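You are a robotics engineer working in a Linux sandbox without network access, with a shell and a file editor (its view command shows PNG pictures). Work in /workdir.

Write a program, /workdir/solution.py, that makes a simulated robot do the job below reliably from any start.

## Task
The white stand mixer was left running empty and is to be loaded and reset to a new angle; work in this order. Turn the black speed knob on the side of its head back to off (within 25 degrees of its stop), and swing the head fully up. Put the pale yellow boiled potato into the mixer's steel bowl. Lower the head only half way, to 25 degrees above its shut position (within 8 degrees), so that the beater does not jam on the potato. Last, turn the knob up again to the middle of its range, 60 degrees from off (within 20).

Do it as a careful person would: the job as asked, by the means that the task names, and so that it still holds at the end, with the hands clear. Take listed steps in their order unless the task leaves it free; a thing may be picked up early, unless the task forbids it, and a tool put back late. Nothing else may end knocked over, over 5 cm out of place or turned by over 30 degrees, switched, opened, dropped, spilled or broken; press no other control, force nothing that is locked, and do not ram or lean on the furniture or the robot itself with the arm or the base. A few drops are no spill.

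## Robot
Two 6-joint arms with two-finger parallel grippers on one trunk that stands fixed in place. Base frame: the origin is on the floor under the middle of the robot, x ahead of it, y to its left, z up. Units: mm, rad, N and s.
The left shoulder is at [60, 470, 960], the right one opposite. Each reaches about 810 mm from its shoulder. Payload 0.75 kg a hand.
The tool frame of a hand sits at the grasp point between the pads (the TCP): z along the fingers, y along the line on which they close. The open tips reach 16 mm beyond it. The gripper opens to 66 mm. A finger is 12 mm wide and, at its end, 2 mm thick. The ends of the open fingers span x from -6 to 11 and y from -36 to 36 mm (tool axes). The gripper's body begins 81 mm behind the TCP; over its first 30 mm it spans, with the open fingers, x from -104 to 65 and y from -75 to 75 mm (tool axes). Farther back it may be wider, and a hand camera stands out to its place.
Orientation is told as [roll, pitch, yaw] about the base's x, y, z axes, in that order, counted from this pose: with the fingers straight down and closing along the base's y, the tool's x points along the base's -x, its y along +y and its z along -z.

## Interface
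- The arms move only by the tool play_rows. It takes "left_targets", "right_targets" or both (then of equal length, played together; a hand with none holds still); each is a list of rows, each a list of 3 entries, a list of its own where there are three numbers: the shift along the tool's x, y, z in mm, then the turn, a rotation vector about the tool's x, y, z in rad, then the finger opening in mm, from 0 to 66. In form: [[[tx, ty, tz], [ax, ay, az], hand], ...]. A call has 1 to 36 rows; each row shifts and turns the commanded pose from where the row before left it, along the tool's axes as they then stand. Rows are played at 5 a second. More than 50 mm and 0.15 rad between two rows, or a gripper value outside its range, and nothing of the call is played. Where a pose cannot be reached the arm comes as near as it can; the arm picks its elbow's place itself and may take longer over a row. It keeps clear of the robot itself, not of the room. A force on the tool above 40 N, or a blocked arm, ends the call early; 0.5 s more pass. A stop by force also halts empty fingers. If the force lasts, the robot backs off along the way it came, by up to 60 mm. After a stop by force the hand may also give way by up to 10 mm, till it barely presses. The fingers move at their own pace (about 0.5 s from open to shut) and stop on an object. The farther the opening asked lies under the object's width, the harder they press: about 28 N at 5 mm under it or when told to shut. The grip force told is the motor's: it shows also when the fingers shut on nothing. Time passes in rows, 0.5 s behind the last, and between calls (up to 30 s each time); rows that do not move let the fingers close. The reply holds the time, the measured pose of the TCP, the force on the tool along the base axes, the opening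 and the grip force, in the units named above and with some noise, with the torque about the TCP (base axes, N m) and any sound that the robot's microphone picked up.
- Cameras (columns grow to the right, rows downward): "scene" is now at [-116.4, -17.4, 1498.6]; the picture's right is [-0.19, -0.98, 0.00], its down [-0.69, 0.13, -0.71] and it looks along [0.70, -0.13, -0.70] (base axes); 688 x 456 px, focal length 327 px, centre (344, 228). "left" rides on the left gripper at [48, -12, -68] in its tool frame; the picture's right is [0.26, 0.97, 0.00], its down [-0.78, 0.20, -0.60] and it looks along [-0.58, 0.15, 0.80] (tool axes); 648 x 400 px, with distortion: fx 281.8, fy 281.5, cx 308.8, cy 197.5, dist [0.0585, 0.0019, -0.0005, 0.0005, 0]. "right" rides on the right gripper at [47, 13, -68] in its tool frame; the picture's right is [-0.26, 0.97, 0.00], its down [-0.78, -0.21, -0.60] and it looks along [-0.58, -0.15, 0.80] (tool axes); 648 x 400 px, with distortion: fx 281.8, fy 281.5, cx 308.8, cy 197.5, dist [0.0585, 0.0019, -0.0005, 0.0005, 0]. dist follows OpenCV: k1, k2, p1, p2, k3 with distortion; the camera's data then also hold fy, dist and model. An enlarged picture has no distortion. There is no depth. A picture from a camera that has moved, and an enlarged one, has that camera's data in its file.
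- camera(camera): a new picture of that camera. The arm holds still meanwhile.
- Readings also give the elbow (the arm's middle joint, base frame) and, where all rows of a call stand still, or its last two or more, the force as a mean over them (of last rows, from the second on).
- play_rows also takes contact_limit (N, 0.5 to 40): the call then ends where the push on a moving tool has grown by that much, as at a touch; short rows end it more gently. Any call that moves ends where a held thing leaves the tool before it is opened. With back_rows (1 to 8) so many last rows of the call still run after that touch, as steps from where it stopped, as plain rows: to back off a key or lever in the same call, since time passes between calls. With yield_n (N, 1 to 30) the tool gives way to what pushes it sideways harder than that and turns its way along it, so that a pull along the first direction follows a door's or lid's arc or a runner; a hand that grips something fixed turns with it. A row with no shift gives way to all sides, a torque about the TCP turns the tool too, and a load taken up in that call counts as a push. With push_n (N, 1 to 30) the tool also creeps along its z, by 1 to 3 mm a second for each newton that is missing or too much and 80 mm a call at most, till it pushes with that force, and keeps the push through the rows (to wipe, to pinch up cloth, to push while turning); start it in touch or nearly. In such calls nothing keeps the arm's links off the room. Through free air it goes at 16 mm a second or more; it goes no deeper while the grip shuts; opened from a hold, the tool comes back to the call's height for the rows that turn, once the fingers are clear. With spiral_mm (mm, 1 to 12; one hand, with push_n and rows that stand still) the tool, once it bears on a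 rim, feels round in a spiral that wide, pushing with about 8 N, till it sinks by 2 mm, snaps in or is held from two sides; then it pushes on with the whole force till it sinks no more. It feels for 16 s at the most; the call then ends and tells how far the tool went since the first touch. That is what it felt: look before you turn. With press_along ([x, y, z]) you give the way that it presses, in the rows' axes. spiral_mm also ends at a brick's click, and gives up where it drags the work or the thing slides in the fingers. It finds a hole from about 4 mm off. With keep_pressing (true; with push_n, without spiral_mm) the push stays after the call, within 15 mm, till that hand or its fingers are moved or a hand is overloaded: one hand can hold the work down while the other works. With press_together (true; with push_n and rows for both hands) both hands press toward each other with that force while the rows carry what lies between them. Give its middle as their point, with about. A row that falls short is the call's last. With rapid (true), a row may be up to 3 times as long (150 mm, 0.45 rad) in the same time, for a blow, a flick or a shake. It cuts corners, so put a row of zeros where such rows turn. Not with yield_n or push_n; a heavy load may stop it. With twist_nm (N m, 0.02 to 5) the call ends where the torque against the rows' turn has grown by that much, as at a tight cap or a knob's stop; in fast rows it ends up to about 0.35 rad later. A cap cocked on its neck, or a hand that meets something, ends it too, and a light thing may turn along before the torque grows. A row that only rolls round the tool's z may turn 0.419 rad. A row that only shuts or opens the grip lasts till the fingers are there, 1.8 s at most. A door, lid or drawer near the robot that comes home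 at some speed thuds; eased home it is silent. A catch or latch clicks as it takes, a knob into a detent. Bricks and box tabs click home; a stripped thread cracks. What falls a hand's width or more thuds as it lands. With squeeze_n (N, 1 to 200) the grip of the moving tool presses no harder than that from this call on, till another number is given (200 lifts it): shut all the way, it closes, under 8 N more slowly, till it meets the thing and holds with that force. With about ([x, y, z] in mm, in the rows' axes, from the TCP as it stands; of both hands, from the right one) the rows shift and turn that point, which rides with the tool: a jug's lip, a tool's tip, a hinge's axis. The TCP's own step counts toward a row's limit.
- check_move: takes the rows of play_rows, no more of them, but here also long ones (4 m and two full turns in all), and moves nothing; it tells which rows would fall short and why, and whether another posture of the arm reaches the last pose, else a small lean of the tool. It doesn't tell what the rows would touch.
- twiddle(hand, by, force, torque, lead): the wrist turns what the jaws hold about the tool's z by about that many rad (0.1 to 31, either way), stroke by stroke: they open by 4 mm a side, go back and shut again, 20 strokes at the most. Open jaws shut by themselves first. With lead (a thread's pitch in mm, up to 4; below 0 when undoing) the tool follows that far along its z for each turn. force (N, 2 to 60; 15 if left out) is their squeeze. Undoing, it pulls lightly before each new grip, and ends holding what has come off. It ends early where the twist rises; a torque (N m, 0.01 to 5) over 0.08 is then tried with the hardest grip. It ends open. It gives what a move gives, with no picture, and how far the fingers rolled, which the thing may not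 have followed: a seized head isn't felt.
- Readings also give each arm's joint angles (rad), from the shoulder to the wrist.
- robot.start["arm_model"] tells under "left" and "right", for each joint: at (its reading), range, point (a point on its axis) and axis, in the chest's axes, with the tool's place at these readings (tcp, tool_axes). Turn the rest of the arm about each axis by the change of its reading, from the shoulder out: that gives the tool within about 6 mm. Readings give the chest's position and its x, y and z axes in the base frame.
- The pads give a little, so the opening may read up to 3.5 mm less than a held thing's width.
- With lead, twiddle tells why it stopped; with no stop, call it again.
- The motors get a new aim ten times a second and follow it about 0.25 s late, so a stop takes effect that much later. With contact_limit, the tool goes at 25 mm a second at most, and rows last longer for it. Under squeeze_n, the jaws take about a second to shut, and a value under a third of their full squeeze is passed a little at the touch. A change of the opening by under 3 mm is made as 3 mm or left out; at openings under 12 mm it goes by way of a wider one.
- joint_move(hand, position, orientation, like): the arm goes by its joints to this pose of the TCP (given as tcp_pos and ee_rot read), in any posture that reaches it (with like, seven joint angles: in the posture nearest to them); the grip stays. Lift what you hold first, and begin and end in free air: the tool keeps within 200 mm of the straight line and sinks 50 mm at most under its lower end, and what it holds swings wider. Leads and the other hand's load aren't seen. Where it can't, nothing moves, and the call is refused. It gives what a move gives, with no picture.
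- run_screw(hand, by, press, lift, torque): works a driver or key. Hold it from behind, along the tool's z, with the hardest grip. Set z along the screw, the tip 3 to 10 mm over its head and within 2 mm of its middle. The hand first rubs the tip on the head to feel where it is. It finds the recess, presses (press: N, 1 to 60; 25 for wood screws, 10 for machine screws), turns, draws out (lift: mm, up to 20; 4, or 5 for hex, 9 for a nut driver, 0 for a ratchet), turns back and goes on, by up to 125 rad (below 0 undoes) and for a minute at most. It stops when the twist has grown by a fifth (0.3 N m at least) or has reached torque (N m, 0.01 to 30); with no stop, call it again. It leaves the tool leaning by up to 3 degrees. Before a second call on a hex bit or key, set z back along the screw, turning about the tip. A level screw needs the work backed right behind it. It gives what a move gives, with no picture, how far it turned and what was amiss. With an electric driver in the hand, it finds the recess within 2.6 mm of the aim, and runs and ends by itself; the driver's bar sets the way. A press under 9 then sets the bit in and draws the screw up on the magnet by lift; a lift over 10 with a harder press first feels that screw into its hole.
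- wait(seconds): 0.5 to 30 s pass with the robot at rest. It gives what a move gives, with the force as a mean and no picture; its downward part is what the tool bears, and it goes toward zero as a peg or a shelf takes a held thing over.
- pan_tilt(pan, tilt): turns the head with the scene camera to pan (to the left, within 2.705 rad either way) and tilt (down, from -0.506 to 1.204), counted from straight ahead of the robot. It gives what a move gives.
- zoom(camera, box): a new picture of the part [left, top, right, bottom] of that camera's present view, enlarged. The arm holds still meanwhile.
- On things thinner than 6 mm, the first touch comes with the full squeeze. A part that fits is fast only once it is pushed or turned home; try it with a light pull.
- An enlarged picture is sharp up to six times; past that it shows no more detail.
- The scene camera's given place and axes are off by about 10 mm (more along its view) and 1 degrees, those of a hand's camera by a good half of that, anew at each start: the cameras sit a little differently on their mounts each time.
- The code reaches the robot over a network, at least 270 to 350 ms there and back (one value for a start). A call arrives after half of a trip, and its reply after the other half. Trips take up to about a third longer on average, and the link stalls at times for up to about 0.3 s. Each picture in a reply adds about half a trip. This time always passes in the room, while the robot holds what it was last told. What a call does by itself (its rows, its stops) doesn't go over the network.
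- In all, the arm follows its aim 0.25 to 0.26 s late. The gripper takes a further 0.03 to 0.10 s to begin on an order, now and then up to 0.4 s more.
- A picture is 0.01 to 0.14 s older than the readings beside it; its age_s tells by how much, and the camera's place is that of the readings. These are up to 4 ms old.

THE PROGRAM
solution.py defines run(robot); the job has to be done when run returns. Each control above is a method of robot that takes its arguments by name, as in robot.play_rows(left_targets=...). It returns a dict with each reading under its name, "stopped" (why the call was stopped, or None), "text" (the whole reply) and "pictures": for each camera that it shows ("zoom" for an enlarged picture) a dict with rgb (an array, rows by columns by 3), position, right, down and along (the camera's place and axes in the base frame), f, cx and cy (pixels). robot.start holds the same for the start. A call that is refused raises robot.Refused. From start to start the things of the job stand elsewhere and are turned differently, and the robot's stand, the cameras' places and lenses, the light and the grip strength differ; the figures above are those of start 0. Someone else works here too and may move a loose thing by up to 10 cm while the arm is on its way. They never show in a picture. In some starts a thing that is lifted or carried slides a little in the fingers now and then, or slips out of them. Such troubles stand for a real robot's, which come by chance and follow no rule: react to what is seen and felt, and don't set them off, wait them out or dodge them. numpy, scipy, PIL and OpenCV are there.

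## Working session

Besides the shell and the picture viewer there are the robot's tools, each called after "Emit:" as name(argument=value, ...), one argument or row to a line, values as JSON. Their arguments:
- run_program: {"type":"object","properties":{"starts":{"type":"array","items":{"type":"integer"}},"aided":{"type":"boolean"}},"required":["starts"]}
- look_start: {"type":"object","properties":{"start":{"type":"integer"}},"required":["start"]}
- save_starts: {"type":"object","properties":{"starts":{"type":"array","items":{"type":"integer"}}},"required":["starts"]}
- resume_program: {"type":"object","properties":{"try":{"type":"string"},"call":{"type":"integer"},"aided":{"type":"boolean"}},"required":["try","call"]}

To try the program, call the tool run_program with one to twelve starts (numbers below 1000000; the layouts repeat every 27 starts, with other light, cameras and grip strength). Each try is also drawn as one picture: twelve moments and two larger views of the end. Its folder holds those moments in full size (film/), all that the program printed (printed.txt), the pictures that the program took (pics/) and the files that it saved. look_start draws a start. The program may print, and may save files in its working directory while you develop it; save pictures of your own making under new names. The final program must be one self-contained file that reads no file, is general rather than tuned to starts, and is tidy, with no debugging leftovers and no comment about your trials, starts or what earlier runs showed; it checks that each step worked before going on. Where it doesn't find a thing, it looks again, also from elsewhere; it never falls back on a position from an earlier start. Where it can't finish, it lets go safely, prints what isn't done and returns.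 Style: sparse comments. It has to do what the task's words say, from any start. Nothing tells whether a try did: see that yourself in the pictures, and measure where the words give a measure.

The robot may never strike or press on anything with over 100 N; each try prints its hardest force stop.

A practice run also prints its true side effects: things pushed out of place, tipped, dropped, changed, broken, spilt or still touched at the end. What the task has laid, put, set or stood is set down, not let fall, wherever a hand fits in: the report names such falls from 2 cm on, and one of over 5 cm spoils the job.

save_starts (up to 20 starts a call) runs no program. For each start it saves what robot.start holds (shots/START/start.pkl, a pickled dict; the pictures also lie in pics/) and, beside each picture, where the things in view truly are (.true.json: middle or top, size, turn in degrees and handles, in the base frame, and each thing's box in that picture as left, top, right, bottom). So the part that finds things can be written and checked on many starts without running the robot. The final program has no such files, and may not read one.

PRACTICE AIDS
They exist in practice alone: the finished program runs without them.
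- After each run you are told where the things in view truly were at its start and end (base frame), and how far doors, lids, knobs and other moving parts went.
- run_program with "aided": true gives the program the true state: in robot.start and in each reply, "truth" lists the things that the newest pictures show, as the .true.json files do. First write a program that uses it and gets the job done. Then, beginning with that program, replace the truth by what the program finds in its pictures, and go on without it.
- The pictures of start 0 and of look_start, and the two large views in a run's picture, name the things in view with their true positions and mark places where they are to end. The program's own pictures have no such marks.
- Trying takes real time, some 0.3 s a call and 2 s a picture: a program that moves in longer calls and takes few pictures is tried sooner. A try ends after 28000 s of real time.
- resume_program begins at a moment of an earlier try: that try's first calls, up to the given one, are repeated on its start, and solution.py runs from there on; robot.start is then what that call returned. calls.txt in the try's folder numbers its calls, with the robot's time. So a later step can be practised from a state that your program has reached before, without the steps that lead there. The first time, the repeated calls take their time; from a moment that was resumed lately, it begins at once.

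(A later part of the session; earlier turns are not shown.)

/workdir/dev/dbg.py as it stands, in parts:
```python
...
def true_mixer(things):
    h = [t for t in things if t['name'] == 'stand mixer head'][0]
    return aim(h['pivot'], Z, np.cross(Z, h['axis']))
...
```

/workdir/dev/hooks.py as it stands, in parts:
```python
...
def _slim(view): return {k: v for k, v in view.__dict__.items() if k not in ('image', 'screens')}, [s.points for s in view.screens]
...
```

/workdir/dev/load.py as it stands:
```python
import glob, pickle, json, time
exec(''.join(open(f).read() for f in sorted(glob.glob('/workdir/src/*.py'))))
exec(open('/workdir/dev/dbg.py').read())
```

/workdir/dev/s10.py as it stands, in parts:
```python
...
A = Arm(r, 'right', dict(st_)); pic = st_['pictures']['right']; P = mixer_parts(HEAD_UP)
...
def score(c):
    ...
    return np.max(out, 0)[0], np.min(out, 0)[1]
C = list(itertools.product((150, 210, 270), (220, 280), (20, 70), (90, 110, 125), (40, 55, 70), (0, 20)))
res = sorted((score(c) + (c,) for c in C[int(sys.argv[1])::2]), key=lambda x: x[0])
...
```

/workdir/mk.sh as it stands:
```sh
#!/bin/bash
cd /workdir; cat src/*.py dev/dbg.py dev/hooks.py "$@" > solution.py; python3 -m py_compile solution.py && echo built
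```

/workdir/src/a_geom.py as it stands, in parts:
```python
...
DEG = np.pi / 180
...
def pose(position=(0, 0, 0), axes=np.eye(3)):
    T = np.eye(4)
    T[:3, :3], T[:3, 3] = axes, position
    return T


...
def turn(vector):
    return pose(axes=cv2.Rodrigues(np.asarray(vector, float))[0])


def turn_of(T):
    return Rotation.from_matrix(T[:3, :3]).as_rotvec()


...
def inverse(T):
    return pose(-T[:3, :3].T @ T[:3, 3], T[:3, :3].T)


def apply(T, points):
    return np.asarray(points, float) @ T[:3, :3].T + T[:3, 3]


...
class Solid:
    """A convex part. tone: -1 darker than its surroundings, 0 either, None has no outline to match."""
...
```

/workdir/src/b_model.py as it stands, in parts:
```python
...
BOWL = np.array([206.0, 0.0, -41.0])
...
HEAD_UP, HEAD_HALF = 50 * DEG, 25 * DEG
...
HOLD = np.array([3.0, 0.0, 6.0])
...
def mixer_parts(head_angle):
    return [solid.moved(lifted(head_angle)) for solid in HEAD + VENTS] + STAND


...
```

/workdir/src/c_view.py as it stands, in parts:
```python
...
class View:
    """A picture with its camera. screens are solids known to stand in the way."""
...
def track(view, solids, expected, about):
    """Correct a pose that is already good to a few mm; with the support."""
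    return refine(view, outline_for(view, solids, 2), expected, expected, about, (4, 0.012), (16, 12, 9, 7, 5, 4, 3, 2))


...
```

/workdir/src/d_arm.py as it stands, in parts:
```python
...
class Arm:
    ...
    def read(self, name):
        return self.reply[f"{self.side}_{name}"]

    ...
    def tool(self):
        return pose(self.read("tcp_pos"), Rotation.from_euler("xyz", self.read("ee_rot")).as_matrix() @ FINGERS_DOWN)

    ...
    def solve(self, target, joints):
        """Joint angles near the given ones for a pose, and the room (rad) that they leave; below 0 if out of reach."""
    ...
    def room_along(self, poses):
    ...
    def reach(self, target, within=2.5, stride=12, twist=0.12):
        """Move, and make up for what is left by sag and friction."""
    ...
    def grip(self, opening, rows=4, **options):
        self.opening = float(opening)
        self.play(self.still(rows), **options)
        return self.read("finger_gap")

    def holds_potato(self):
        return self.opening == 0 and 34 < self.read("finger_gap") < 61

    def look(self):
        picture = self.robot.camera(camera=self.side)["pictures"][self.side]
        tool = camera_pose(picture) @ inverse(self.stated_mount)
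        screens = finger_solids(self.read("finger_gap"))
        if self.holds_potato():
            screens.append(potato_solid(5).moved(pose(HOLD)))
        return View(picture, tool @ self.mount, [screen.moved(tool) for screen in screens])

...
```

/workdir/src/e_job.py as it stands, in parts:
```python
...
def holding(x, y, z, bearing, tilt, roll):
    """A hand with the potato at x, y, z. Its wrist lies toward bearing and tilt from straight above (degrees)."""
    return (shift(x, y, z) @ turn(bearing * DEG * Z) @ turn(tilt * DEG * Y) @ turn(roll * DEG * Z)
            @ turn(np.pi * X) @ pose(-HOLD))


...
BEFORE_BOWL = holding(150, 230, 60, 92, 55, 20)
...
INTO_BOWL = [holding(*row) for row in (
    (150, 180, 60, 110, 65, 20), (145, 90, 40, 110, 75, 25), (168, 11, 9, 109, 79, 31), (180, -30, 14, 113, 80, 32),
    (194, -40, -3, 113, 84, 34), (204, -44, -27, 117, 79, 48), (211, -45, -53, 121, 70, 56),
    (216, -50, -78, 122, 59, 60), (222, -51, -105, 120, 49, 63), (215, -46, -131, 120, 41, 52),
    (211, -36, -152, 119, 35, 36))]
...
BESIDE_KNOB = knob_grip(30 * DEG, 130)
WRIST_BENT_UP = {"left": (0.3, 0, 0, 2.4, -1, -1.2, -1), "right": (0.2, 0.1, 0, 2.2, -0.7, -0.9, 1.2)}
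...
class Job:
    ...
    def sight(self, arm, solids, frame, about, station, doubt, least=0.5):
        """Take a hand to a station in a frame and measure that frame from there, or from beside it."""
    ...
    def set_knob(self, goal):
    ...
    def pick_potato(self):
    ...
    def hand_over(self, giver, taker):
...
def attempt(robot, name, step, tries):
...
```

View /workdir/tmp/a.png

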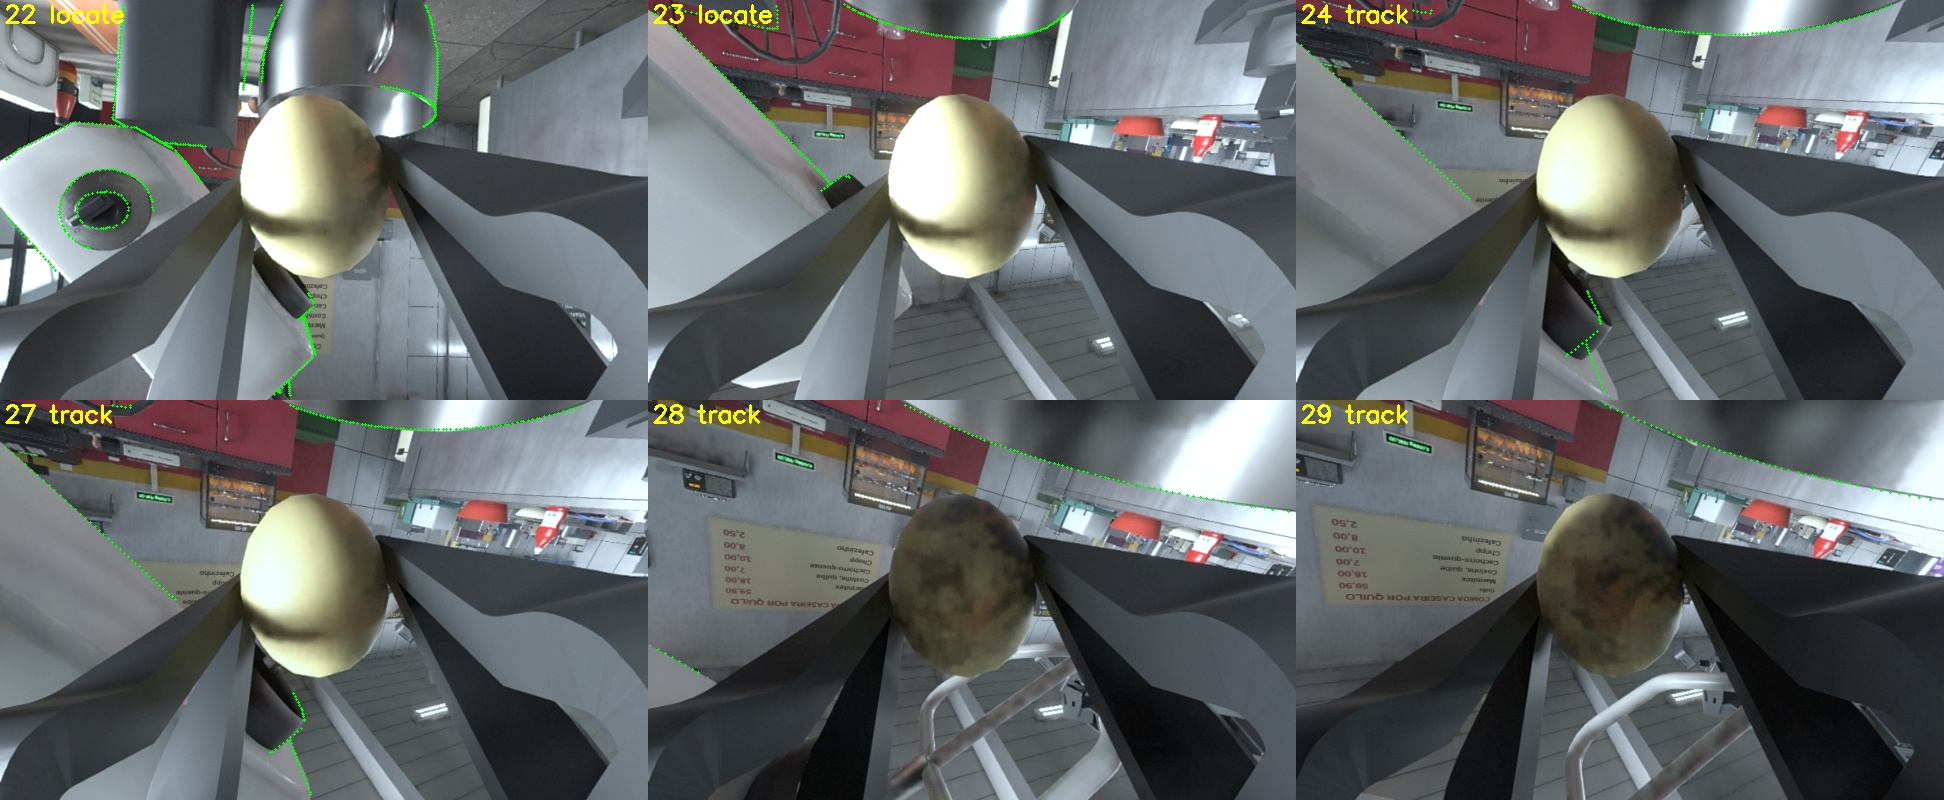

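```bash
cd /workdir && cat dev/r4.py | cut -c1-200; cat dev/col2.py | cut -c1-200 | head -50; grep -n "22[01]\.[0-9] s" runs/029_start150/calls.txt
```

```text
exec(open('/workdir/dev/load.py').read())
class Rb: pass
rb=Rb(); rb.start=pickle.load(open('shots/2/start.pkl','rb'))
J=Job(rb); R,L=J.right,J.left
PIVS=[[626,-216,992],[661,-180,992],[626,-145,992],[590,-180,992],[590,-110,992]]
def dev(A,q0,q1):
    P=np.array([A.forward(q0+(q1-q0)*t)[0][:3,3] for t in np.linspace(0,1,40)]); a,b=P[0],P[-1]
    t=np.clip((P-a)@(b-a)/np.dot(b-a,b-a),0,1)
    return 'off %d sink %d'%(np.linalg.norm(P-a-t[:,None]*(b-a),axis=1).max(), min(a[2],b[2])-P[:,2].min())
for p in PIVS:
    M=aim(p,Z,np.array([-1.,1,0]))
    q=R.solve(M@BESIDE_KNOB,np.array(WRIST_BENT_UP['right'],float))[0]
    ql=L.solve(M@lifted(10*DEG)@handle_grip('left',130),np.array(WRIST_BENT_UP['left'],float))[0]
    print(p,q,dev(R,R.joints,q),'|',ql,dev(L,L.joints,ql))
exec(open('/workdir/dev/load.py').read())
import os
from scipy.spatial import cKDTree
from scipy.ndimage import distance_transform_edt
from scipy.optimize import minimize
def shell(xs,ys,zs,step=8,edge=5):
    out=[]
    for st,need in ((edge,2),(step*1.5,1)):
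        g=[np.linspace(a,b,max(2,int(np.ceil((b-a)/st))+1)) for a,b in (xs,ys,zs)]
        P=np.stack(np.meshgrid(*g,indexing='ij'),-1).reshape(-1,3); k=((P==P.min(0))|(P==P.max(0))).sum(1)
        out.append(P[k>=2] if need==2 else P[k==1])
    return np.vstack(out)
def line(a,b,step=7):
    n=int(np.linalg.norm(np.subtract(a,b))/step)+2; return np.linspace(a,b,n)
def hand(side='left',gap=56,e=8):
    P={'rail':shell((-20,20),(-76,76),(-100,-75),edge=e),'motor':shell((-36,17),(-21,21),(-135,-100),edge=e),'d405':apply(pose((-82,0,-122))@turn(25*DEG*Y),shell((-21,21),(-22,22),(-12,12),edge=e)),'a
       'cam':apply(pose((53.5,-12 if side=='left' else 12,-80))@turn(-37*DEG*Y),shell((-8.5,8.5),(-9,9),(-8.5,8.5),edge=e))}
    f=[]
    for s in (1,-1):
        f+=[shell((-20,20),sorted((s*gap/2,s*(gap/2+20))),(-75,-58),edge=e)]
        for xs in ((-20,-25,-10,-1),(22,32,15,9)):
            c=[(x,s*(gap/2+y),z) for x,y,z in zip(xs,(18,18,10,2),(-58,-48,-14,16))]
            f+=[line(a,b) for a,b in zip(c,c[1:])]
    P['fing']=np.vstack(f)
    return P
WRIST=shell((-38,16),(-31,31),(-215,-135),edge=8)
FORE=np.vstack([shell((-22,22),(-36,36),(-90,15),edge=10),shell((-22,22),(-22,22),(-200,-90),edge=20,step=20)])
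PROF=np.array([(0,-185),(42,-185),(60,-175),(77,-157),(89,-130),(95,-100),(97,-70),(98,-41)],float)
def bowl_d(P):
    q=np.c_[np.hypot(P[:,0]-206,P[:,1]),P[:,2]]; a,b=PROF[:-1],PROF[1:]; t=np.clip(((q[:,None]-a)*(b-a)).sum(2)/((b-a)**2).sum(1),0,1)
    d=np.linalg.norm(q[:,None]-a-t[...,None]*(b-a),axis=2).min(1)
    out=(q[:,1]<-41)&((q[:,1]<-180)|(q[:,0]>np.interp(q[:,1],PROF[1:,1],PROF[1:,0])))
    return d,out
U=lifted(50*DEG)
BPROF=((8,-57),(46,-65),(54.5,-77),(54.5,-127),(49,-141),(18,-166),(5,-171))
BEAT=Solid('b',0,*[ring((206,0,z),Z,r,32) for r,z in BPROF]).moved(U)
OBST=[BEAT,HEAD[0].moved(U),Solid('hub',0,ring((206,0,0),Z,45),ring((206,0,-26),Z,45)).moved(U),Solid('shaft',0,ring((206,0,0),Z,8),ring((206,0,-60),Z,8)).moved(U),Solid('c',0,slab(-6,89,63,10,-192),s
LO=np.array([20.,-230,-200]); ST=2.0; N=np.array([230,230,230])
if not os.path.exists('/workdir/tmp/sdf.npy'):
    D=np.zeros((2,*N),np.float32)
    g=np.stack(np.meshgrid(np.arange(N[1]),np.arange(N[2]),indexing='ij'),-1).reshape(-1,2)
    ins=np.zeros(N,bool)
    for i in range(N[0]):
        P=LO+ST*np.c_[np.full(len(g),i),g]; d,out=bowl_d(P)
        D[0,i]=np.where(out,np.abs(d-1.5)-1.5,d).reshape(N[1:])
        D[1,i]=np.min([o.distance(P) for o in OBST],0).reshape(N[1:])
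    e=distance_transform_edt(D[1]>0)*ST-1.2
    D[1]=np.where(D[1]>0,np.maximum(D[1],e),D[1])
    np.save('/workdir/tmp/sdf.npy',D)
SDF=np.load('/workdir/tmp/sdf.npy'); BOTH=SDF.min(0)
109:109 221.4 s play_rows
```

```bash
cd /workdir && python3 - <<'EOF'
s=open('dev/s10.py').read()
s=s[:s.index('C = list')]+'''
def room(c):
    out = []
    for px, py in ((590, -180), (590, -110), (661, -180)):
        for d in ((0, 0, 0), (-25, 15, 25), (-25, 15, -25)):
            M = pose(np.add((px, py, 992), d)) @ turn(135 * DEG * Z)
            q, _ = A.solve(M @ BESIDE_KNOB, np.array(WRIST_BENT_UP['right'], float)); A.reply['right_joint angles'] = q
            out.append(A.room_along([M @ BESIDE_KNOB, M @ holding(*c)]))
    return min(out)
C = list(itertools.product((120, 170, 220), (220, 270), (-10, 30), (105, 115), (55, 65, 75), (0, 20)))
res = sorted((score(c) + (c,) for c in C[int(sys.argv[1])::2]), key=lambda x: x[0])
print(room((150, 180, 60, 110, 65, 20)), room((150, 230, 60, 92, 55, 20)))
for x in res[:12]: print(np.array(x[:2]), x[2], '%.2f' % room(x[2]))
'''
open('dev/s11.py','w').write(s)
EOF
(python3 dev/s11.py 0 > tmp/h.txt &  python3 dev/s11.py 1 > tmp/l.txt; wait); cat tmp/h.txt tmp/l.txt; sed -n '50,80p' dev/col2.py | cut -c1-260
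```

```text
0.33182938203437945 -1.0
[ 2.34 73.  ] (120, 220, 30, 115, 55, 0) 0.40
[ 2.57 84.  ] (120, 220, 30, 105, 55, 0) 0.29
[ 2.65 85.  ] (170, 220, 30, 105, 55, 0) 0.14
[  2.69 106.  ] (120, 220, 30, 105, 65, 0) 0.32
[ 2.74 85.  ] (120, 270, 30, 115, 55, 0) 0.40
[ 2.76 78.  ] (120, 220, -10, 105, 55, 0) 0.27
[  2.9 118. ] (170, 220, 30, 105, 65, 0) 0.11
[ 2.96 93.  ] (170, 220, -10, 105, 55, 0) 0.11
[ 3. 84.] (120, 220, -10, 115, 55, 0) 0.40
[  3.02 107.  ] (120, 270, 30, 105, 65, 0) 0.35
[  3.04 101.  ] (120, 220, 30, 115, 65, 0) 0.40
[ 3.1 92. ] (170, 220, -10, 105, 75, 0) 0.34
0.33182938203437945 -1.0
[ 2.58 80.  ] (120, 220, 30, 105, 55, 20) 0.29
[ 2.62 86.  ] (120, 220, 30, 105, 65, 20) 0.31
[  2.64 109.  ] (120, 270, 30, 105, 55, 20) 0.31
[ 2.69 72.  ] (120, 220, -10, 105, 65, 20) 0.34
[ 2.8 77. ] (120, 220, -10, 105, 55, 20) 0.26
[ 2.9 97. ] (120, 270, 30, 105, 75, 20) 0.31
[ 2.94 91.  ] (120, 270, -10, 105, 65, 20) 0.32
[ 3.01 97.  ] (120, 270, 30, 105, 65, 20) 0.34
[ 3.09 79.  ] (120, 270, -10, 105, 75, 20) 0.24
[ 3.13 68.  ] (120, 220, 30, 105, 75, 20) 0.40
[ 3.13 73.  ] (120, 220, -10, 105, 75, 20) 0.39
[ 3.64 59.  ] (170, 220, -10, 115, 55, 20) 0.33
SDF=np.load('/workdir/tmp/sdf.npy'); BOTH=SDF.min(0)
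from scipy.ndimage import map_coordinates
def sd(P,G=None,order=1):
    G=BOTH if G is None else G
    c=(P-LO)/ST
    if order==0:
        i=np.clip(c+0.5,0,N-1).astype(np.int32); return G[i[...,0],i[...,1],i[...,2]]
    return map_coordinates(G,np.moveaxis(c,-1,0),order=1,mode='nearest')
HP=hand(); POT=(3,0,6)
sph=unit(np.random.default_rng(0).normal(size=(60,3)))
HPTS=np.vstack(list(HP.values()))
def shoulder(piv,s=1): return apply(inverse(aim(piv,Z,np.array([-1.,1,0]))),np.array([60,470*s,960.]))
PIVS=[[626,-216,992],[661,-180,992],[626,-145,992],[590,-180,992],[590,-110,992]]
def links(R,p,sh):
    """batched: wrist and forearm frames"""
    z=R[:,:,2]; w=p-200*z; v=w-sh; d=np.linalg.norm(v,axis=1); dc=np.minimum(d,605); e1=v/d[:,None]; up=unit(Z-e1*e1[:,2:])
    a=(dc**2+305.9**2-300**2)/(2*dc); el=sh+a[:,None]*e1+np.sqrt(305.9**2-a**2)[:,None]*up
    u=unit(w-el); y=unit(np.cross(u,z))
    return np.stack([np.cross(y,z),y,z],2),np.stack([np.cross(y,u),y,u],2),w,d,np.arccos((u*z).sum(1))
def clouds(R,p,sh):
    Rw,Rf,w,d,bend=links(R,p,sh)
    f=lambda R,p,P: np.einsum('nij,kj->nki',R,P,optimize=True)+p[:,None]
    return f(R,p,HPTS),f(Rw,p,WRIST),f(Rf,w,FORE),d,bend
def clearance(R,p,sh,order=1,soft=0):
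    a,b,c,d,bend=clouds(R,p,sh)
    D=sd(np.concatenate([a,b,c],1),order=order)
    m=D.min(1)
    return m,d,bend
def report(T,sh):
    R,p=T[None,:3,:3],T[None,:3,3]; a,b,c,d,bend=clouds(R,p,sh); s=''
    for n,P in list((k,apply(T,v)) for k,v in HP.items())+[('wrist',b[0]),('fore',c[0])]:
```

```bash
cd /workdir && sed -i 's/^BEFORE_BOWL = .*/BEFORE_BOWL = holding(120, 230, 30, 112, 56, 10)/' src/e_job.py && cat > dev/x3.py <<'EOF'
INTO_BOWL.insert(2, holding(157, 50, 26, 110, 77, 28))
DATA = []
def MAIN(robot):
    job = Job(robot)
    for name, step, n in [("find", job.find_mixer, 2), ("ready", job.get_ready, 2), ("off", lambda: job.set_knob(0), 3), ("up", job.raise_head, 3)]:
        assert attempt(robot, name, step, n)
    def f():
        if not job.left.holds_potato(): job.pick_potato()
        job.hand_over(job.left, job.right)
    assert attempt(robot, 'pick', f, 4)
    base = robot.camera(camera='scene')['truth']
    arm, parts, mixer = job.right, mixer_parts(HEAD_UP), job.mixer
    cam = robot.camera; last = {}
    def camera(**k):
        r = cam(**k); last['truth'] = r.get('truth'); return r
    class Proxy:
        def __getattr__(self, n): return camera if n == 'camera' else getattr(robot, n)
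    arm.robot = Proxy()
    def keep(view, est):
        DATA.append(dict(view=_slim(view), tool=arm.tool, joints=arm.joints, est=est, truth=last['truth']))
        pickle.dump(dict(base=base, mixer=job.mixer, data=DATA), open('data.pkl', 'wb'))
    mixer, view = job.sight(arm, parts, mixer, BOWL, BEFORE_BOWL, 70); keep(view, mixer)
    mixer, view = job.sight(arm, parts, mixer, BOWL, INTO_BOWL[0], 20); keep(view, mixer)
    for i, station in enumerate(INTO_BOWL[1:]):
        arm.reach(mixer @ station, within=4, stride=8, twist=0.05)
        view = arm.look(); found, support = track(view, parts, mixer, arm.tool[:3, 3])
        mixer = found if support > 0.6 else mixer; keep(view, mixer)
    arm.grip(56)
EOF
./mk.sh dev/x3.py
```

```text
built
```

Emit:
run_program(
  starts=[150,152,156,165,116,146],
  aided=true,
)

```text
start 150: the program ran to its end; ended at 239 s after 125 calls; force stops 1, the hardest at 40 N; side effects: cake mixer bowl is still touched; picture: runs/030_start150/film.png
truly, at the start (base frame, mm): stand mixer speed dial middle [539.0, -161.0, 1048.0], turned to 60.0 degrees (shut 0.0, open 120.0); stand mixer head middle [538.0, -57.0, 1046.0], turned to -0.0 degrees (shut 0.0, open 50.0); boiled potato middle [633.0, 279.0, 781.0], turned 42.0 degrees; mixer bowl middle [468.0, -13.0, 876.0], turned -135.0 degrees
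truly, at the end (base frame, mm): stand mixer speed dial middle [582.0, -204.0, 1066.0], turned to 0.0 degrees (shut 0.0, open 120.0); stand mixer head middle [598.0, -117.0, 1122.0], turned to 49.9 degrees (shut 0.0, open 50.0); boiled potato middle [490.0, -23.0, 829.0], turned 29.0 degrees; mixer bowl middle [468.0, -14.0, 876.0], turned -134.0 degrees; stand mixer middle [530.0, -50.0, 872.0], turned -135.0 degrees; stand mixer beater middle [478.0, 3.0, 1084.0], turned to 11168.3 degrees (shut 0.0, open 180.0); green lime middle [714.0, 148.0, 786.0], turned 135.0 degrees; orange wiping cloth middle [890.0, -84.0, 761.0], its own corners [[1012.0, -83.0, 761.0], [893.0, 34.0, 764.0], [774.0, -83.0, 761.0], [892.0, -201.0, 761.0]], 100% lying open
truly, parts that move: stand mixer speed dial turns from 0 (shut) to 120 (open) degrees: 60 at the start, -0 to 60 on the way, 0 at the end; stand mixer head turns from 0 (shut) to 50 (open) degrees: -0 at the start, -0 to 50 on the way, 49.9 at the end; stand mixer beater turns from 0 (shut) to 180 (open) degrees: 6631.8 at the start, 6631.8 to 11168.3 on the way, 11168.3 at the end
  !! right t 111.2 stopped in row 4 (right hand): the force on the tool passed its limit at 40 N (the readings

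start 152: the program ran to its end; ended at 192 s after 100 calls; force stops 0; side effects: none; picture: runs/030_start152/film.png
truly, at the start (base frame, mm): stand mixer speed dial middle [539.0, -232.0, 1048.0], turned to 60.0 degrees (shut 0.0, open 120.0); stand mixer head middle [538.0, -128.0, 1046.0], turned to -0.0 degrees (shut 0.0, open 50.0); boiled potato middle [554.0, 130.0, 781.0], turned -135.0 degrees; mixer bowl middle [468.0, -84.0, 876.0], turned -135.0 degrees
truly, at the end (base frame, mm): stand mixer speed dial middle [582.0, -275.0, 1066.0], turned to 0.0 degrees (shut 0.0, open 120.0); stand mixer head middle [599.0, -188.0, 1122.0], turned to 50.0 degrees (shut 0.0, open 50.0); boiled potato middle [487.0, -74.0, 829.0], turned -135.0 degrees; mixer bowl middle [468.0, -84.0, 876.0], turned -135.0 degrees; stand mixer middle [530.0, -120.0, 872.0], turned -135.0 degrees; stand mixer beater middle [478.0, -68.0, 1084.0], turned to 11175.5 degrees (shut 0.0, open 180.0); green lime middle [714.0, 78.0, 786.0], turned 135.0 degrees; orange wiping cloth middle [890.0, -155.0, 761.0], its own corners [[1012.0, -154.0, 761.0], [893.0, -36.0, 764.0], [774.0, -154.0, 761.0], [892.0, -271.0, 761.0]], 100% lying open
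truly, parts that move: stand mixer speed dial turns from 0 (shut) to 120 (open) degrees: 60 at the start, -0 to 60 on the way, 0 at the end; stand mixer head turns from 0 (shut) to 50 (open) degrees: -0 at the start, -0 to 50 on the way, 50 at the end; stand mixer beater turns from 0 (shut) to 180 (open) degrees: 6664.2 at the start, 6664.2 to 11175.5 on the way, 11175.5 at the end

start 156: the program ran to its end; ended at 225 s after 118 calls; force stops 0; side effects: none; picture: runs/030_start156/film.png
truly, at the start (base frame, mm): stand mixer speed dial middle [504.0, -196.0, 1048.0], turned to 60.0 degrees (shut 0.0, open 120.0); stand mixer head middle [503.0, -92.0, 1046.0], turned to -0.0 degrees (shut 0.0, open 50.0); boiled potato middle [593.0, 243.0, 781.0], turned 75.0 degrees; mixer bowl middle [433.0, -48.0, 876.0], turned -135.0 degrees
truly, at the end (base frame, mm): stand mixer speed dial middle [547.0, -239.0, 1066.0], turned to 0.0 degrees (shut 0.0, open 120.0); stand mixer head middle [563.0, -153.0, 1122.0], turned to 50.0 degrees (shut 0.0, open 50.0); boiled potato middle [467.0, -41.0, 829.0], turned 32.0 degrees; mixer bowl middle [433.0, -48.0, 876.0], turned -135.0 degrees; stand mixer middle [495.0, -85.0, 872.0], turned -135.0 degrees; stand mixer beater middle [443.0, -33.0, 1084.0], turned to 10858.7 degrees (shut 0.0, open 180.0); green lime middle [679.0, 113.0, 786.0], turned 135.0 degrees; orange wiping cloth middle [855.0, -119.0, 761.0], its own corners [[976.0, -119.0, 761.0], [858.0, -1.0, 764.0], [738.0, -118.0, 761.0], [857.0, -236.0, 761.0]], 100% lying open
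truly, parts that move: stand mixer speed dial turns from 0 (shut) to 120 (open) degrees: 60 at the start, -0 to 60 on the way, 0 at the end; stand mixer head turns from 0 (shut) to 50 (open) degrees: -0 at the start, -0 to 50 on the way, 50 at the end; stand mixer beater turns from 0 (shut) to 180 (open) degrees: 6441 at the start, 6441 to 10858.7 on the way, 10858.7 at the end

start 165: the program ran to its end; ended at 251 s after 127 calls; force stops 1, the hardest at 40 N; side effects: boiled1 is still touched; picture: runs/030_start165/film.png
truly, at the start (base frame, mm): stand mixer speed dial middle [504.0, -126.0, 1048.0], turned to 60.0 degrees (shut 0.0, open 120.0); stand mixer head middle [503.0, -22.0, 1046.0], turned to -0.0 degrees (shut 0.0, open 50.0); boiled potato middle [611.0, 301.0, 781.0], turned 102.0 degrees; mixer bowl middle [433.0, 22.0, 876.0], turned -135.0 degrees
truly, at the end (base frame, mm): stand mixer speed dial middle [547.0, -169.0, 1066.0], turned to 0.0 degrees (shut 0.0, open 120.0); stand mixer head middle [563.0, -82.0, 1122.0], turned to 49.9 degrees (shut 0.0, open 50.0); boiled potato middle [469.0, 46.0, 830.0], turned -41.0 degrees; mixer bowl middle [433.0, 22.0, 876.0], turned -135.0 degrees; stand mixer middle [495.0, -14.0, 872.0], turned -135.0 degrees; stand mixer beater middle [443.0, 38.0, 1084.0], turned to 11542.7 degrees (shut 0.0, open 180.0); green lime middle [679.0, 184.0, 786.0], turned 135.0 degrees; orange wiping cloth middle [855.0, -48.0, 761.0], its own corners [[976.0, -48.0, 761.0], [858.0, 70.0, 764.0], [738.0, -47.0, 761.0], [857.0, -165.0, 761.0]], 100% lying open; fried kibbeh middle [865.0, 260.0, 786.0], turned 135.0 degrees
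truly, parts that move: stand mixer speed dial turns from 0 (shut) to 120 (open) degrees: 60 at the start, 0 to 60 on the way, 0 at the end; stand mixer head turns from 0 (shut) to 50 (open) degrees: -0 at the start, -0 to 50 on the way, 49.9 at the end; stand mixer beater turns from 0 (shut) to 180 (open) degrees: 6739.8 at the start, 6739.8 to 11542.7 on the way, 11542.7 at the end
  !! right t 111.4 stopped in row 2 (right hand): the force on the tool passed its limit at 40 N (the readings
Trying to pick: the potato is not where it was

start 116: the program ran to its end; ended at 238 s after 120 calls; force stops 0; side effects: none; picture: runs/030_start116/film.png
truly, at the start (base frame, mm): stand mixer speed dial middle [539.0, -232.0, 1048.0], turned to 60.0 degrees (shut 0.0, open 120.0); stand mixer head middle [538.0, -128.0, 1046.0], turned to -0.0 degrees (shut 0.0, open 50.0); boiled potato middle [654.0, 217.0, 781.0], turned -76.0 degrees; mixer bowl middle [468.0, -84.0, 876.0], turned -135.0 degrees
truly, at the end (base frame, mm): stand mixer speed dial middle [582.0, -275.0, 1066.0], turned to 0.0 degrees (shut 0.0, open 120.0); stand mixer head middle [599.0, -188.0, 1122.0], turned to 50.0 degrees (shut 0.0, open 50.0); boiled potato middle [505.0, -67.0, 829.0], turned -158.0 degrees; mixer bowl middle [468.0, -84.0, 876.0], turned -135.0 degrees; stand mixer middle [530.0, -120.0, 872.0], turned -135.0 degrees; stand mixer beater middle [478.0, -68.0, 1084.0], turned to 12428.3 degrees (shut 0.0, open 180.0); green lime middle [714.0, 78.0, 786.0], turned 135.0 degrees; orange wiping cloth middle [890.0, -155.0, 761.0], its own corners [[1012.0, -154.0, 761.0], [893.0, -36.0, 764.0], [774.0, -154.0, 761.0], [892.0, -271.0, 761.0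]], 100% lying open
truly, parts that move: stand mixer speed dial turns from 0 (shut) to 120 (open) degrees: 60 at the start, -0 to 60 on the way, 0 at the end; stand mixer head turns from 0 (shut) to 50 (open) degrees: -0 at the start, -0 to 50 on the way, 50 at the end; stand mixer beater turns from 0 (shut) to 180 (open) degrees: 7117.8 at the start, 7117.8 to 12428.3 on the way, 12428.3 at the end

start 146: the program ran to its end; ended at 214 s after 113 calls; force stops 0; side effects: none; picture: runs/030_start146/film.png
truly, at the start (base frame, mm): stand mixer speed dial middle [539.0, -232.0, 1048.0], turned to 60.0 degrees (shut 0.0, open 120.0); stand mixer head middle [538.0, -128.0, 1046.0], turned to -0.0 degrees (shut 0.0, open 50.0); boiled potato middle [626.0, 182.0, 781.0], turned -24.0 degrees; mixer bowl middle [468.0, -84.0, 876.0], turned -135.0 degrees
truly, at the end (base frame, mm): stand mixer speed dial middle [582.0, -275.0, 1066.0], turned to 0.0 degrees (shut 0.0, open 120.0); stand mixer head middle [598.0, -188.0, 1122.0], turned to 50.0 degrees (shut 0.0, open 50.0); boiled potato middle [504.0, -66.0, 831.0], turned -106.0 degrees; mixer bowl middle [468.0, -84.0, 876.0], turned -135.0 degrees; stand mixer middle [530.0, -120.0, 872.0], turned -135.0 degrees; stand mixer beater middle [478.0, -68.0, 1084.0], turned to 12392.3 degrees (shut 0.0, open 180.0); green lime middle [714.0, 78.0, 786.0], turned 135.0 degrees; orange wiping cloth middle [890.0, -155.0, 761.0], its own corners [[1012.0, -154.0, 761.0], [893.0, -36.0, 764.0], [774.0, -154.0, 761.0], [892.0, -271.0, 761.0]], 100% lying open; fried kibbeh middle [901.0, 154.0, 786.0], turned 135.0 degrees
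truly, parts that move: stand mixer speed dial turns from 0 (shut) to 120 (open) degrees: 60 at the start, -0 to 60.2 on the way, 0 at the end; stand mixer head turns from 0 (shut) to 50 (open) degrees: -0 at the start, -0 to 50 on the way, 50 at the end; stand mixer beater turns from 0 (shut) to 180 (open) degrees: 6732.6 at the start, 6732.6 to 12392.3 on the way, 12392.3 at the end
Trying to pick: the potato is not where it was
```

```bash
cd /workdir && cat > dev/s12.py <<'EOF'
exec(open('/workdir/dev/load.py').read())
import sys
def unslim(sl):
    v=View.__new__(View); v.__dict__.update(sl[0]); v.image=cv2.GaussianBlur(np.sqrt(v.rgb.astype(np.float32)/255),(0,0),0.9)
    v.screens=[Solid('s',None,p) for p in sl[1]]; return v
np.set_printoptions(precision=1, suppress=True, linewidth=200, sign=' ', floatmode='fixed')
def load(d):
    D = pickle.load(open(d + '/data.pkl', 'rb')); M = true_mixer(D['base']); rows = D['data']
    for r in rows:
        r['view'] = unslim(r['view']); p = [t for t in r['truth'] or [] if 'potato' in t['name']]
        r['pot'] = apply(inverse(M), p[0]['centre']) if p else np.full(3, np.nan); r['ang'] = (p[0]['yaw'], p[0]['tilt']) if p else None
    return D, M, rows
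if __name__ == '__main__':
  for d in sorted(glob.glob('runs/030_*'))[:int(sys.argv[1])]:
    D, M, rows = load(d); print(d)
    for i, r in enumerate(rows):
        hold = apply(r['tool'], HOLD); plan = apply(([BEFORE_BOWL] + INTO_BOWL[:2] + [holding(157, 50, 26, 110, 77, 28)] + INTO_BOWL[2:])[i], HOLD)
        print(i, 'true-plan', r['pot'] - plan, 'true-est', r['pot'] - apply(inverse(r['est']), hold), 'true-motor', r['pot'] - apply(inverse(M), hold), 'rot', turn_of(inverse(r['est']) @ M) / DEG, 'q', (r['joints'][[4, 5, 6]] / DEG).astype(int))
EOF
python3 dev/s12.py 6
```

```text
runs/030_start116
0 true-plan [-13.9 -16.5 -20.0] true-est [31.4 -7.4 -3.1] true-motor [-6.4  3.0  7.6] rot [-1.2  1.4  2.1] q [-110  -50   65]
1 true-plan [ 26.8 -11.7  -3.0] true-est [ 2.8  3.5  0.5] true-motor [-7.1  3.9  7.3] rot [-1.7 -3.6 -1.2] q [-99 -36  63]
2 true-plan [-1.5  2.6  3.0] true-est [-1.5  2.4 -0.9] true-motor [-10.8   4.6   6.8] rot [-1.8 -3.0 -1.3] q [-79 -41  31]
3 true-plan [-2.9  2.3 -2.0] true-est [-1.7  3.2  0.5] true-motor [-11.6   4.3   6.9] rot [-1.8 -3.0 -1.3] q [-72 -40  23]
4 true-plan [-2.5  1.7 -1.0] true-est [-3.8  3.1  0.1] true-motor [-13.1   3.6   5.8] rot [-1.9 -3.5 -1.3] q [-64 -39  15]
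5 true-plan [-4.6  0.3  1.0] true-est [-3.3  3.0 -0.1] true-motor [-14.0   3.7   6.9] rot [-1.8 -3.5 -1.3] q [-70 -39  20]
6 true-plan [-5.9  3.2 -3.0] true-est [-5.1  4.1  0.4] true-motor [-14.8   3.9   5.9] rot [-1.6 -3.6 -1.3] q [-60 -42   9]
7 true-plan [-6.0  1.6  2.0] true-est [-5.7  3.8  0.3] true-motor [-14.2   2.7   6.7] rot [-1.6 -3.6 -1.3] q [-70 -41   2]
8 true-plan [-5.9  1.2  2.0] true-est [-5.5  3.9  1.3] true-motor [-12.3   1.9   8.1] rot [-1.6 -3.6 -1.3] q [-87 -39   7]
9 true-plan [-4.6  2.6  0.0] true-est [-5.5  6.3  1.5] true-motor [-10.0   1.8   7.3] rot [-1.1 -3.7 -1.3] q [-110  -36   25]
10 true-plan [-4.9  5.0  2.0] true-est [-5.1  7.1  1.0] true-motor [-7.9  2.0  7.1] rot [-1.1 -3.7 -1.3] q [-129  -33   40]
11 true-plan [-5.7  5.0  2.0] true-est [-5.4  7.4  1.7] true-motor [-6.4  2.0  7.1] rot [-1.1 -3.7 -1.3] q [-144  -37   65]
12 true-plan [-5.9  4.9  3.0] true-est [-6.0  8.4  1.8] true-motor [-5.5  2.7  6.8] rot [-1.1 -3.7 -1.3] q [-152  -39   88]
runs/030_start146
0 true-plan [-17.5  28.1  21.0] true-est [ 42.5   4.3  14.5] true-motor [-7.6  1.5  7.1] rot [-4.0 -1.3  5.9] q [-118  -59   73]
1 true-plan [32.4 -3.2  9.0] true-est [-2.9 -1.2  4.8] true-motor [-7.9  2.6  4.5] rot [-2.1 -4.5 -2.7] q [-112  -29   78]
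2 true-plan [-4.3 -3.0  4.0] true-est [-3.1 -0.2  0.7] true-motor [-13.1   2.1   5.3] rot [-1.2 -4.5 -3.3] q [-84 -42  35]
3 true-plan [-5.0  0.2 -3.0] true-est [-3.4  1.1 -0.2] true-motor [-14.7   2.3   5.3] rot [-0.9 -4.4 -3.0] q [-73 -42  22]
4 true-plan [-2.5  1.7 -5.0] true-est [-3.4  1.2 -0.6] true-motor [-15.5   1.7   5.3] rot [-0.7 -4.2 -3.0] q [-66 -40  14]
5 true-plan [-1.1  1.0 -1.0] true-est [-1.7  0.8 -1.3] true-motor [-15.8   1.8   6.0] rot [-0.3 -4.5 -3.1] q [-70 -41  19]
6 true-plan [-3.1  0.4 -4.0] true-est [-4.0  0.9 -0.7] true-motor [-17.1   1.1   5.9] rot [-0.1 -4.7 -3.1] q [-60 -44   6]
7 true-plan [-5.3 -0.5  1.0] true-est [-4.7  0.5 -0.4] true-motor [-16.4   0.3   6.8] rot [-0.1 -4.7 -3.1] q [-70 -43   0]
8 true-plan [-7.4 -0.3  0.0] true-est [-6.3  0.3 -0.9] true-motor [-15.8  -0.2   6.8] rot [-0.1 -4.7 -3.1] q [-87 -39   5]
9 true-plan [-6.7 -0.9 -3.0] true-est [-6.8  1.1  0.3] true-motor [-13.6  -0.2   6.2] rot [ 0.1 -4.5 -3.1] q [-108  -36   21]
10 true-plan [-6.3  0.8  0.0] true-est [-6.3  1.1  0.2] true-motor [-11.2  -0.4   6.5] rot [ 0.1 -4.5 -3.1] q [-128  -33   38]
11 true-plan [-6.4  1.5 -1.0] true-est [-6.6  2.3 -0.7] true-motor [-9.2  1.2  5.0] rot [ 0.1 -4.5 -3.1] q [-143  -37   62]
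12 true-plan [-5.9  3.5 -1.0] true-est [-7.6  3.4 -1.0] true-motor [-8.0  2.6  4.4] rot [ 0.1 -4.5 -3.1] q [-152  -39   86]
runs/030_start150
0 true-plan [-7.6  6.9  1.0] true-est [-2.3  0.0  0.5] true-motor [ 14.6  10.8   4.4] rot [ 0.5 -0.8  2.2] q [-112  -45   75]
1 true-plan [-2.9  1.0  4.0] true-est [-4.1  0.9  2.9] true-motor [ 15.7   9.6   4.6] rot [-0.1 -0.4  1.4] q [-98 -32  62]
2 true-plan [-9.9 -0.2  4.0] true-est [-2.6  1.1  2.0] true-motor [ 13.2   9.3   7.5] rot [-1.4 -0.2  1.1] q [-72 -35  32]
3 true-plan [-3.6 -1.2  1.0] true-est [-1.5  2.2  2.8] true-motor [ 12.8   8.8   8.8] rot [-1.7 -0.1  1.2] q [-66 -34  26]
4 true-plan [-4.0  0.3  0.0] true-est [-2.2  2.8  1.6] true-motor [ 12.1   8.5   8.9] rot [-1.7  0.2  1.2] q [-58 -32  17]
5 true-plan [-1.1  2.4 -2.0] true-est [-2.3  3.7  2.4] true-motor [ 13.4  10.7   7.6] rot [-1.5 -0.1  1.2] q [-68 -33  27]
6 true-plan [-2.4  2.5  3.0] true-est [-3.8  3.5  1.1] true-motor [ 12.1  10.3   8.5] rot [-1.8  0.0  1.2] q [-57 -35  13]
7 true-plan [-4.6  4.4 -1.0] true-est [-3.3  4.8 -0.4] true-motor [ 12.6  10.9   7.1] rot [-1.8  0.0  1.2] q [-69 -35  10]
8 true-plan [-0.3  6.8 -4.0] true-est [-1.0  6.9 -3.8] true-motor [ 15.0  12.4   3.7] rot [-1.8  0.0  1.2] q [-91 -34  20]
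9 true-plan [ 0.4  9.0 -8.0] true-est [-2.4 12.4 -0.4] true-motor [ 14.6  13.9   0.1] rot [-1.2  0.1  1.2] q [-117  -35   41]
10 true-plan [-2.8 14.2 -3.0] true-est [-4.1 14.4 -2.6] true-motor [12.8 15.5 -2.1] rot [-1.2  0.1  1.2] q [-138  -38   58]
11 true-plan [-2.9 16.3 -3.0] true-est [-4.7 15.8 -3.5] true-motor [12.1 16.3 -3.2] rot [-1.2  0.1  1.2] q [-149  -44   79]
12 true-plan [-2.4 15.5 -1.0] true-est [-5.4 16.4 -2.6] true-motor [11.2 16.4 -2.4] rot [-1.2  0.1  1.2] q [-156  -48  101]
runs/030_start152
0 true-plan [ 18.6  31.6  46.0] true-est [-9.6 -2.8  0.7] true-motor [-0.7  4.4 10.2] rot [-3.9  0.9  0.3] q [-120  -60   80]
1 true-plan [-12.8  -0.4  -9.0] true-est [-3.9  1.9  1.8] true-motor [-3.7  4.4  8.6] rot [-3.8  1.4  0.5] q [-106  -46   64]
2 true-plan [-7.8  3.3 -4.0] true-est [-1.9  3.1  1.6] true-motor [-6.8  6.1  9.0] rot [-4.1  1.8 -0.4] q [-80 -42  37]
3 true-plan [-3.6  3.0 -1.0] true-est [-2.9  3.4  1.0] true-motor [-9.1  5.7  8.8] rot [-4.0  2.0 -0.2] q [-73 -41  29]
4 true-plan [-1.1  3.1 -2.0] true-est [-1.5  4.2  0.8] true-motor [-9.1  5.6  9.0] rot [-3.8  2.3 -0.2] q [-65 -39  21]
5 true-plan [-2.5  2.4 -0.0] true-est [-4.1  2.8  0.2] true-motor [-10.2   5.8   9.0] rot [-3.6  1.7 -0.3] q [-70 -40  26]
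6 true-plan [-3.8  2.5  0.0] true-est [-4.6  3.8  1.0] true-motor [-11.3   5.7   9.3] rot [-3.6  1.8 -0.2] q [-59 -42  13]
7 true-plan [-3.2  3.0  0.0] true-est [-2.8  4.5  2.0] true-motor [-10.3   4.7  10.2] rot [-3.6  1.8 -0.2] q [-70 -42   7]
8 true-plan [ 0.4  3.3  1.0] true-est [ 0.5  5.3  1.4] true-motor [-7.8  3.9  9.4] rot [-3.6  1.8 -0.2] q [-86 -41  12]
9 true-plan [ 3.2  6.2 -1.0] true-est [ 4.0  8.8  1.3] true-motor [-5.4  4.9  9.2] rot [-3.5  1.7 -0.2] q [-108  -38   28]
10 true-plan [ 8.5 10.0 -2.0] true-est [  7.1  10.8   0.2] true-motor [-3.2  5.2  7.7] rot [-3.5  1.7 -0.2] q [-126  -36   43]
11 true-plan [ 9.2 12.8 -3.0] true-est [  8.9  12.6   0.5] true-motor [-2.1  5.4  7.8] rot [-3.5  1.7 -0.2] q [-141  -40   67]
12 true-plan [12.4 13.4 -1.0] true-est [  9.8  14.2   0.4] true-motor [-1.7  5.8  7.2] rot [-3.5  1.7 -0.2] q [-148  -43   89]
runs/030_start156
0 true-plan [ -4.7 -10.1   1.0] true-est [-2.8  2.0 -2.0] true-motor [-2.4  4.7 -0.3] rot [-0.3  0.5  0.6] q [-114  -46   77]
1 true-plan [-7.9  0.3  1.0] true-est [-8.1  5.5 -2.0] true-motor [-2.9  4.0 -0.6] rot [-0.3  0.2 -1.0] q [-100  -35   64]
2 true-plan [-5.7  4.0 -1.0] true-est [-7.0  3.2 -2.5] true-motor [-4.2  4.0 -1.4] rot [-0.4  0.2 -1.0] q [-71 -40  28]
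3 true-plan [-5.7  0.9 -1.0] true-est [-6.1  4.6 -1.3] true-motor [-4.5  3.7 -1.7] rot [-0.7  0.4 -0.9] q [-62 -38  19]
4 true-plan [-3.2  2.4  0.0] true-est [-5.0  4.5 -2.0] true-motor [-4.4  3.1 -1.7] rot [-0.7  0.6 -0.9] q [-55 -37  11]
5 true-plan [-5.3  2.4 -0.0] true-est [-5.1  4.6 -2.6] true-motor [-5.1  3.2 -1.9] rot [-0.7  0.6 -0.9] q [-60 -38  16]
6 true-plan [-1.7  3.2 -2.0] true-est [-5.1  3.8 -2.1] true-motor [-4.9  2.2 -1.3] rot [-0.5  0.0 -0.9] q [-50 -41   5]
7 true-plan [-3.9  2.3 -1.0] true-est [-5.9  4.2 -1.8] true-motor [-5.8  2.3 -1.0] rot [-0.5  0.0 -0.9] q [-61 -40  -1]
8 true-plan [-7.4  1.2  2.0] true-est [-6.3  4.0 -0.5] true-motor [-6.3  1.7  0.3] rot [-0.5  0.0 -0.9] q [-78 -37   3]
9 true-plan [-6.7  1.9  0.0] true-est [-5.6  3.8 -0.2] true-motor [-5.6  1.2  0.7] rot [-0.5  0.0 -0.9] q [-102  -33   22]
10 true-plan [-4.9  2.2  1.0] true-est [-4.7  4.6 -0.1] true-motor [-4.8  1.6  0.8] rot [-0.5  0.0 -0.9] q [-125  -31   43]
11 true-plan [-5.7  3.6  2.0] true-est [-5.4  5.7  0.7] true-motor [-5.4  2.6  1.5] rot [-0.5  0.0 -0.9] q [-141  -34   67]
12 true-plan [-4.5  4.9  1.0] true-est [-4.8  7.2  0.1] true-motor [-4.7  3.9  0.8] rot [-0.5  0.0 -0.9] q [-150  -37   92]
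runs/030_start165
0 true-plan [ 24.2  -6.6 -15.0] true-est [-2.8 -2.2  1.8] true-motor [10.0  4.5 -3.5] rot [ 0.9  0.7  0.9] q [-112  -29   85]
1 true-plan [-5.0 -2.5  6.0] true-est [-1.6 -5.9  4.2] true-motor [11.1  3.7 -2.9] rot [-0.2  0.7  1.4] q [-96 -26  65]
2 true-plan [ 0.7 -6.6  4.0] true-est [-1.6 -1.7  1.6] true-motor [13.3  2.9 -1.2] rot [-0.5  0.3  1.5] q [-64 -28  28]
3 true-plan [-2.9 -1.9  1.0] true-est [-1.4 -0.9  0.9] true-motor [14.2  3.1 -1.1] rot [-0.4  0.2  1.6] q [-56 -29  19]
4 true-plan [-2.5 -2.5  0.0] true-est [-2.8 -0.9  0.7] true-motor [14.4  2.3 -0.2] rot [-0.6  0.2  1.6] q [-45 -28   6]
5 true-plan [-1.1 -0.4 -2.0] true-est [-4.5 -0.2 -0.9] true-motor [13.8  3.4 -1.5] rot [-0.6  0.2  1.6] q [-59 -28  19]
6 true-plan [-3.8  1.1 -1.0] true-est [-3.9  0.3  0.1] true-motor [14.6  4.0 -0.4] rot [-0.6  0.2  1.6] q [-48 -32   7]
7 true-plan [-3.9 -0.5 -1.0] true-est [-4.6  0.4 -1.4] true-motor [14.0  4.1 -1.8] rot [-0.6  0.2  1.6] q [-59 -31   2]
8 true-plan [-3.1 -0.3 -4.0] true-est [-5.6  1.0 -2.3] true-motor [12.9  4.7 -2.8] rot [-0.6  0.2  1.6] q [-84 -29  15]
9 true-plan [-8.1  0.5 -5.0] true-est [-6.6  1.5 -3.4] true-motor [11.9  5.0 -3.9] rot [-0.6  0.2  1.6] q [-116  -29   42]
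10 true-plan [-8.5  2.9 -7.0] true-est [-9.5  2.3 -4.5] true-motor [ 9.0  5.7 -5.0] rot [-0.6  0.2  1.6] q [-140  -33   64]
11 true-plan [-9.9  2.2 -7.0] true-est [-11.2   2.6  -4.7] true-motor [ 7.0  5.5 -5.2] rot [-0.6  0.2  1.6] q [-152  -41   85]
12 true-plan [-10.2   2.1  -1.0] true-est [-11.8   3.8  -4.0] true-motor [ 6.1  6.5 -4.6] rot [-0.6  0.2  1.6] q [-159  -45  107]
```

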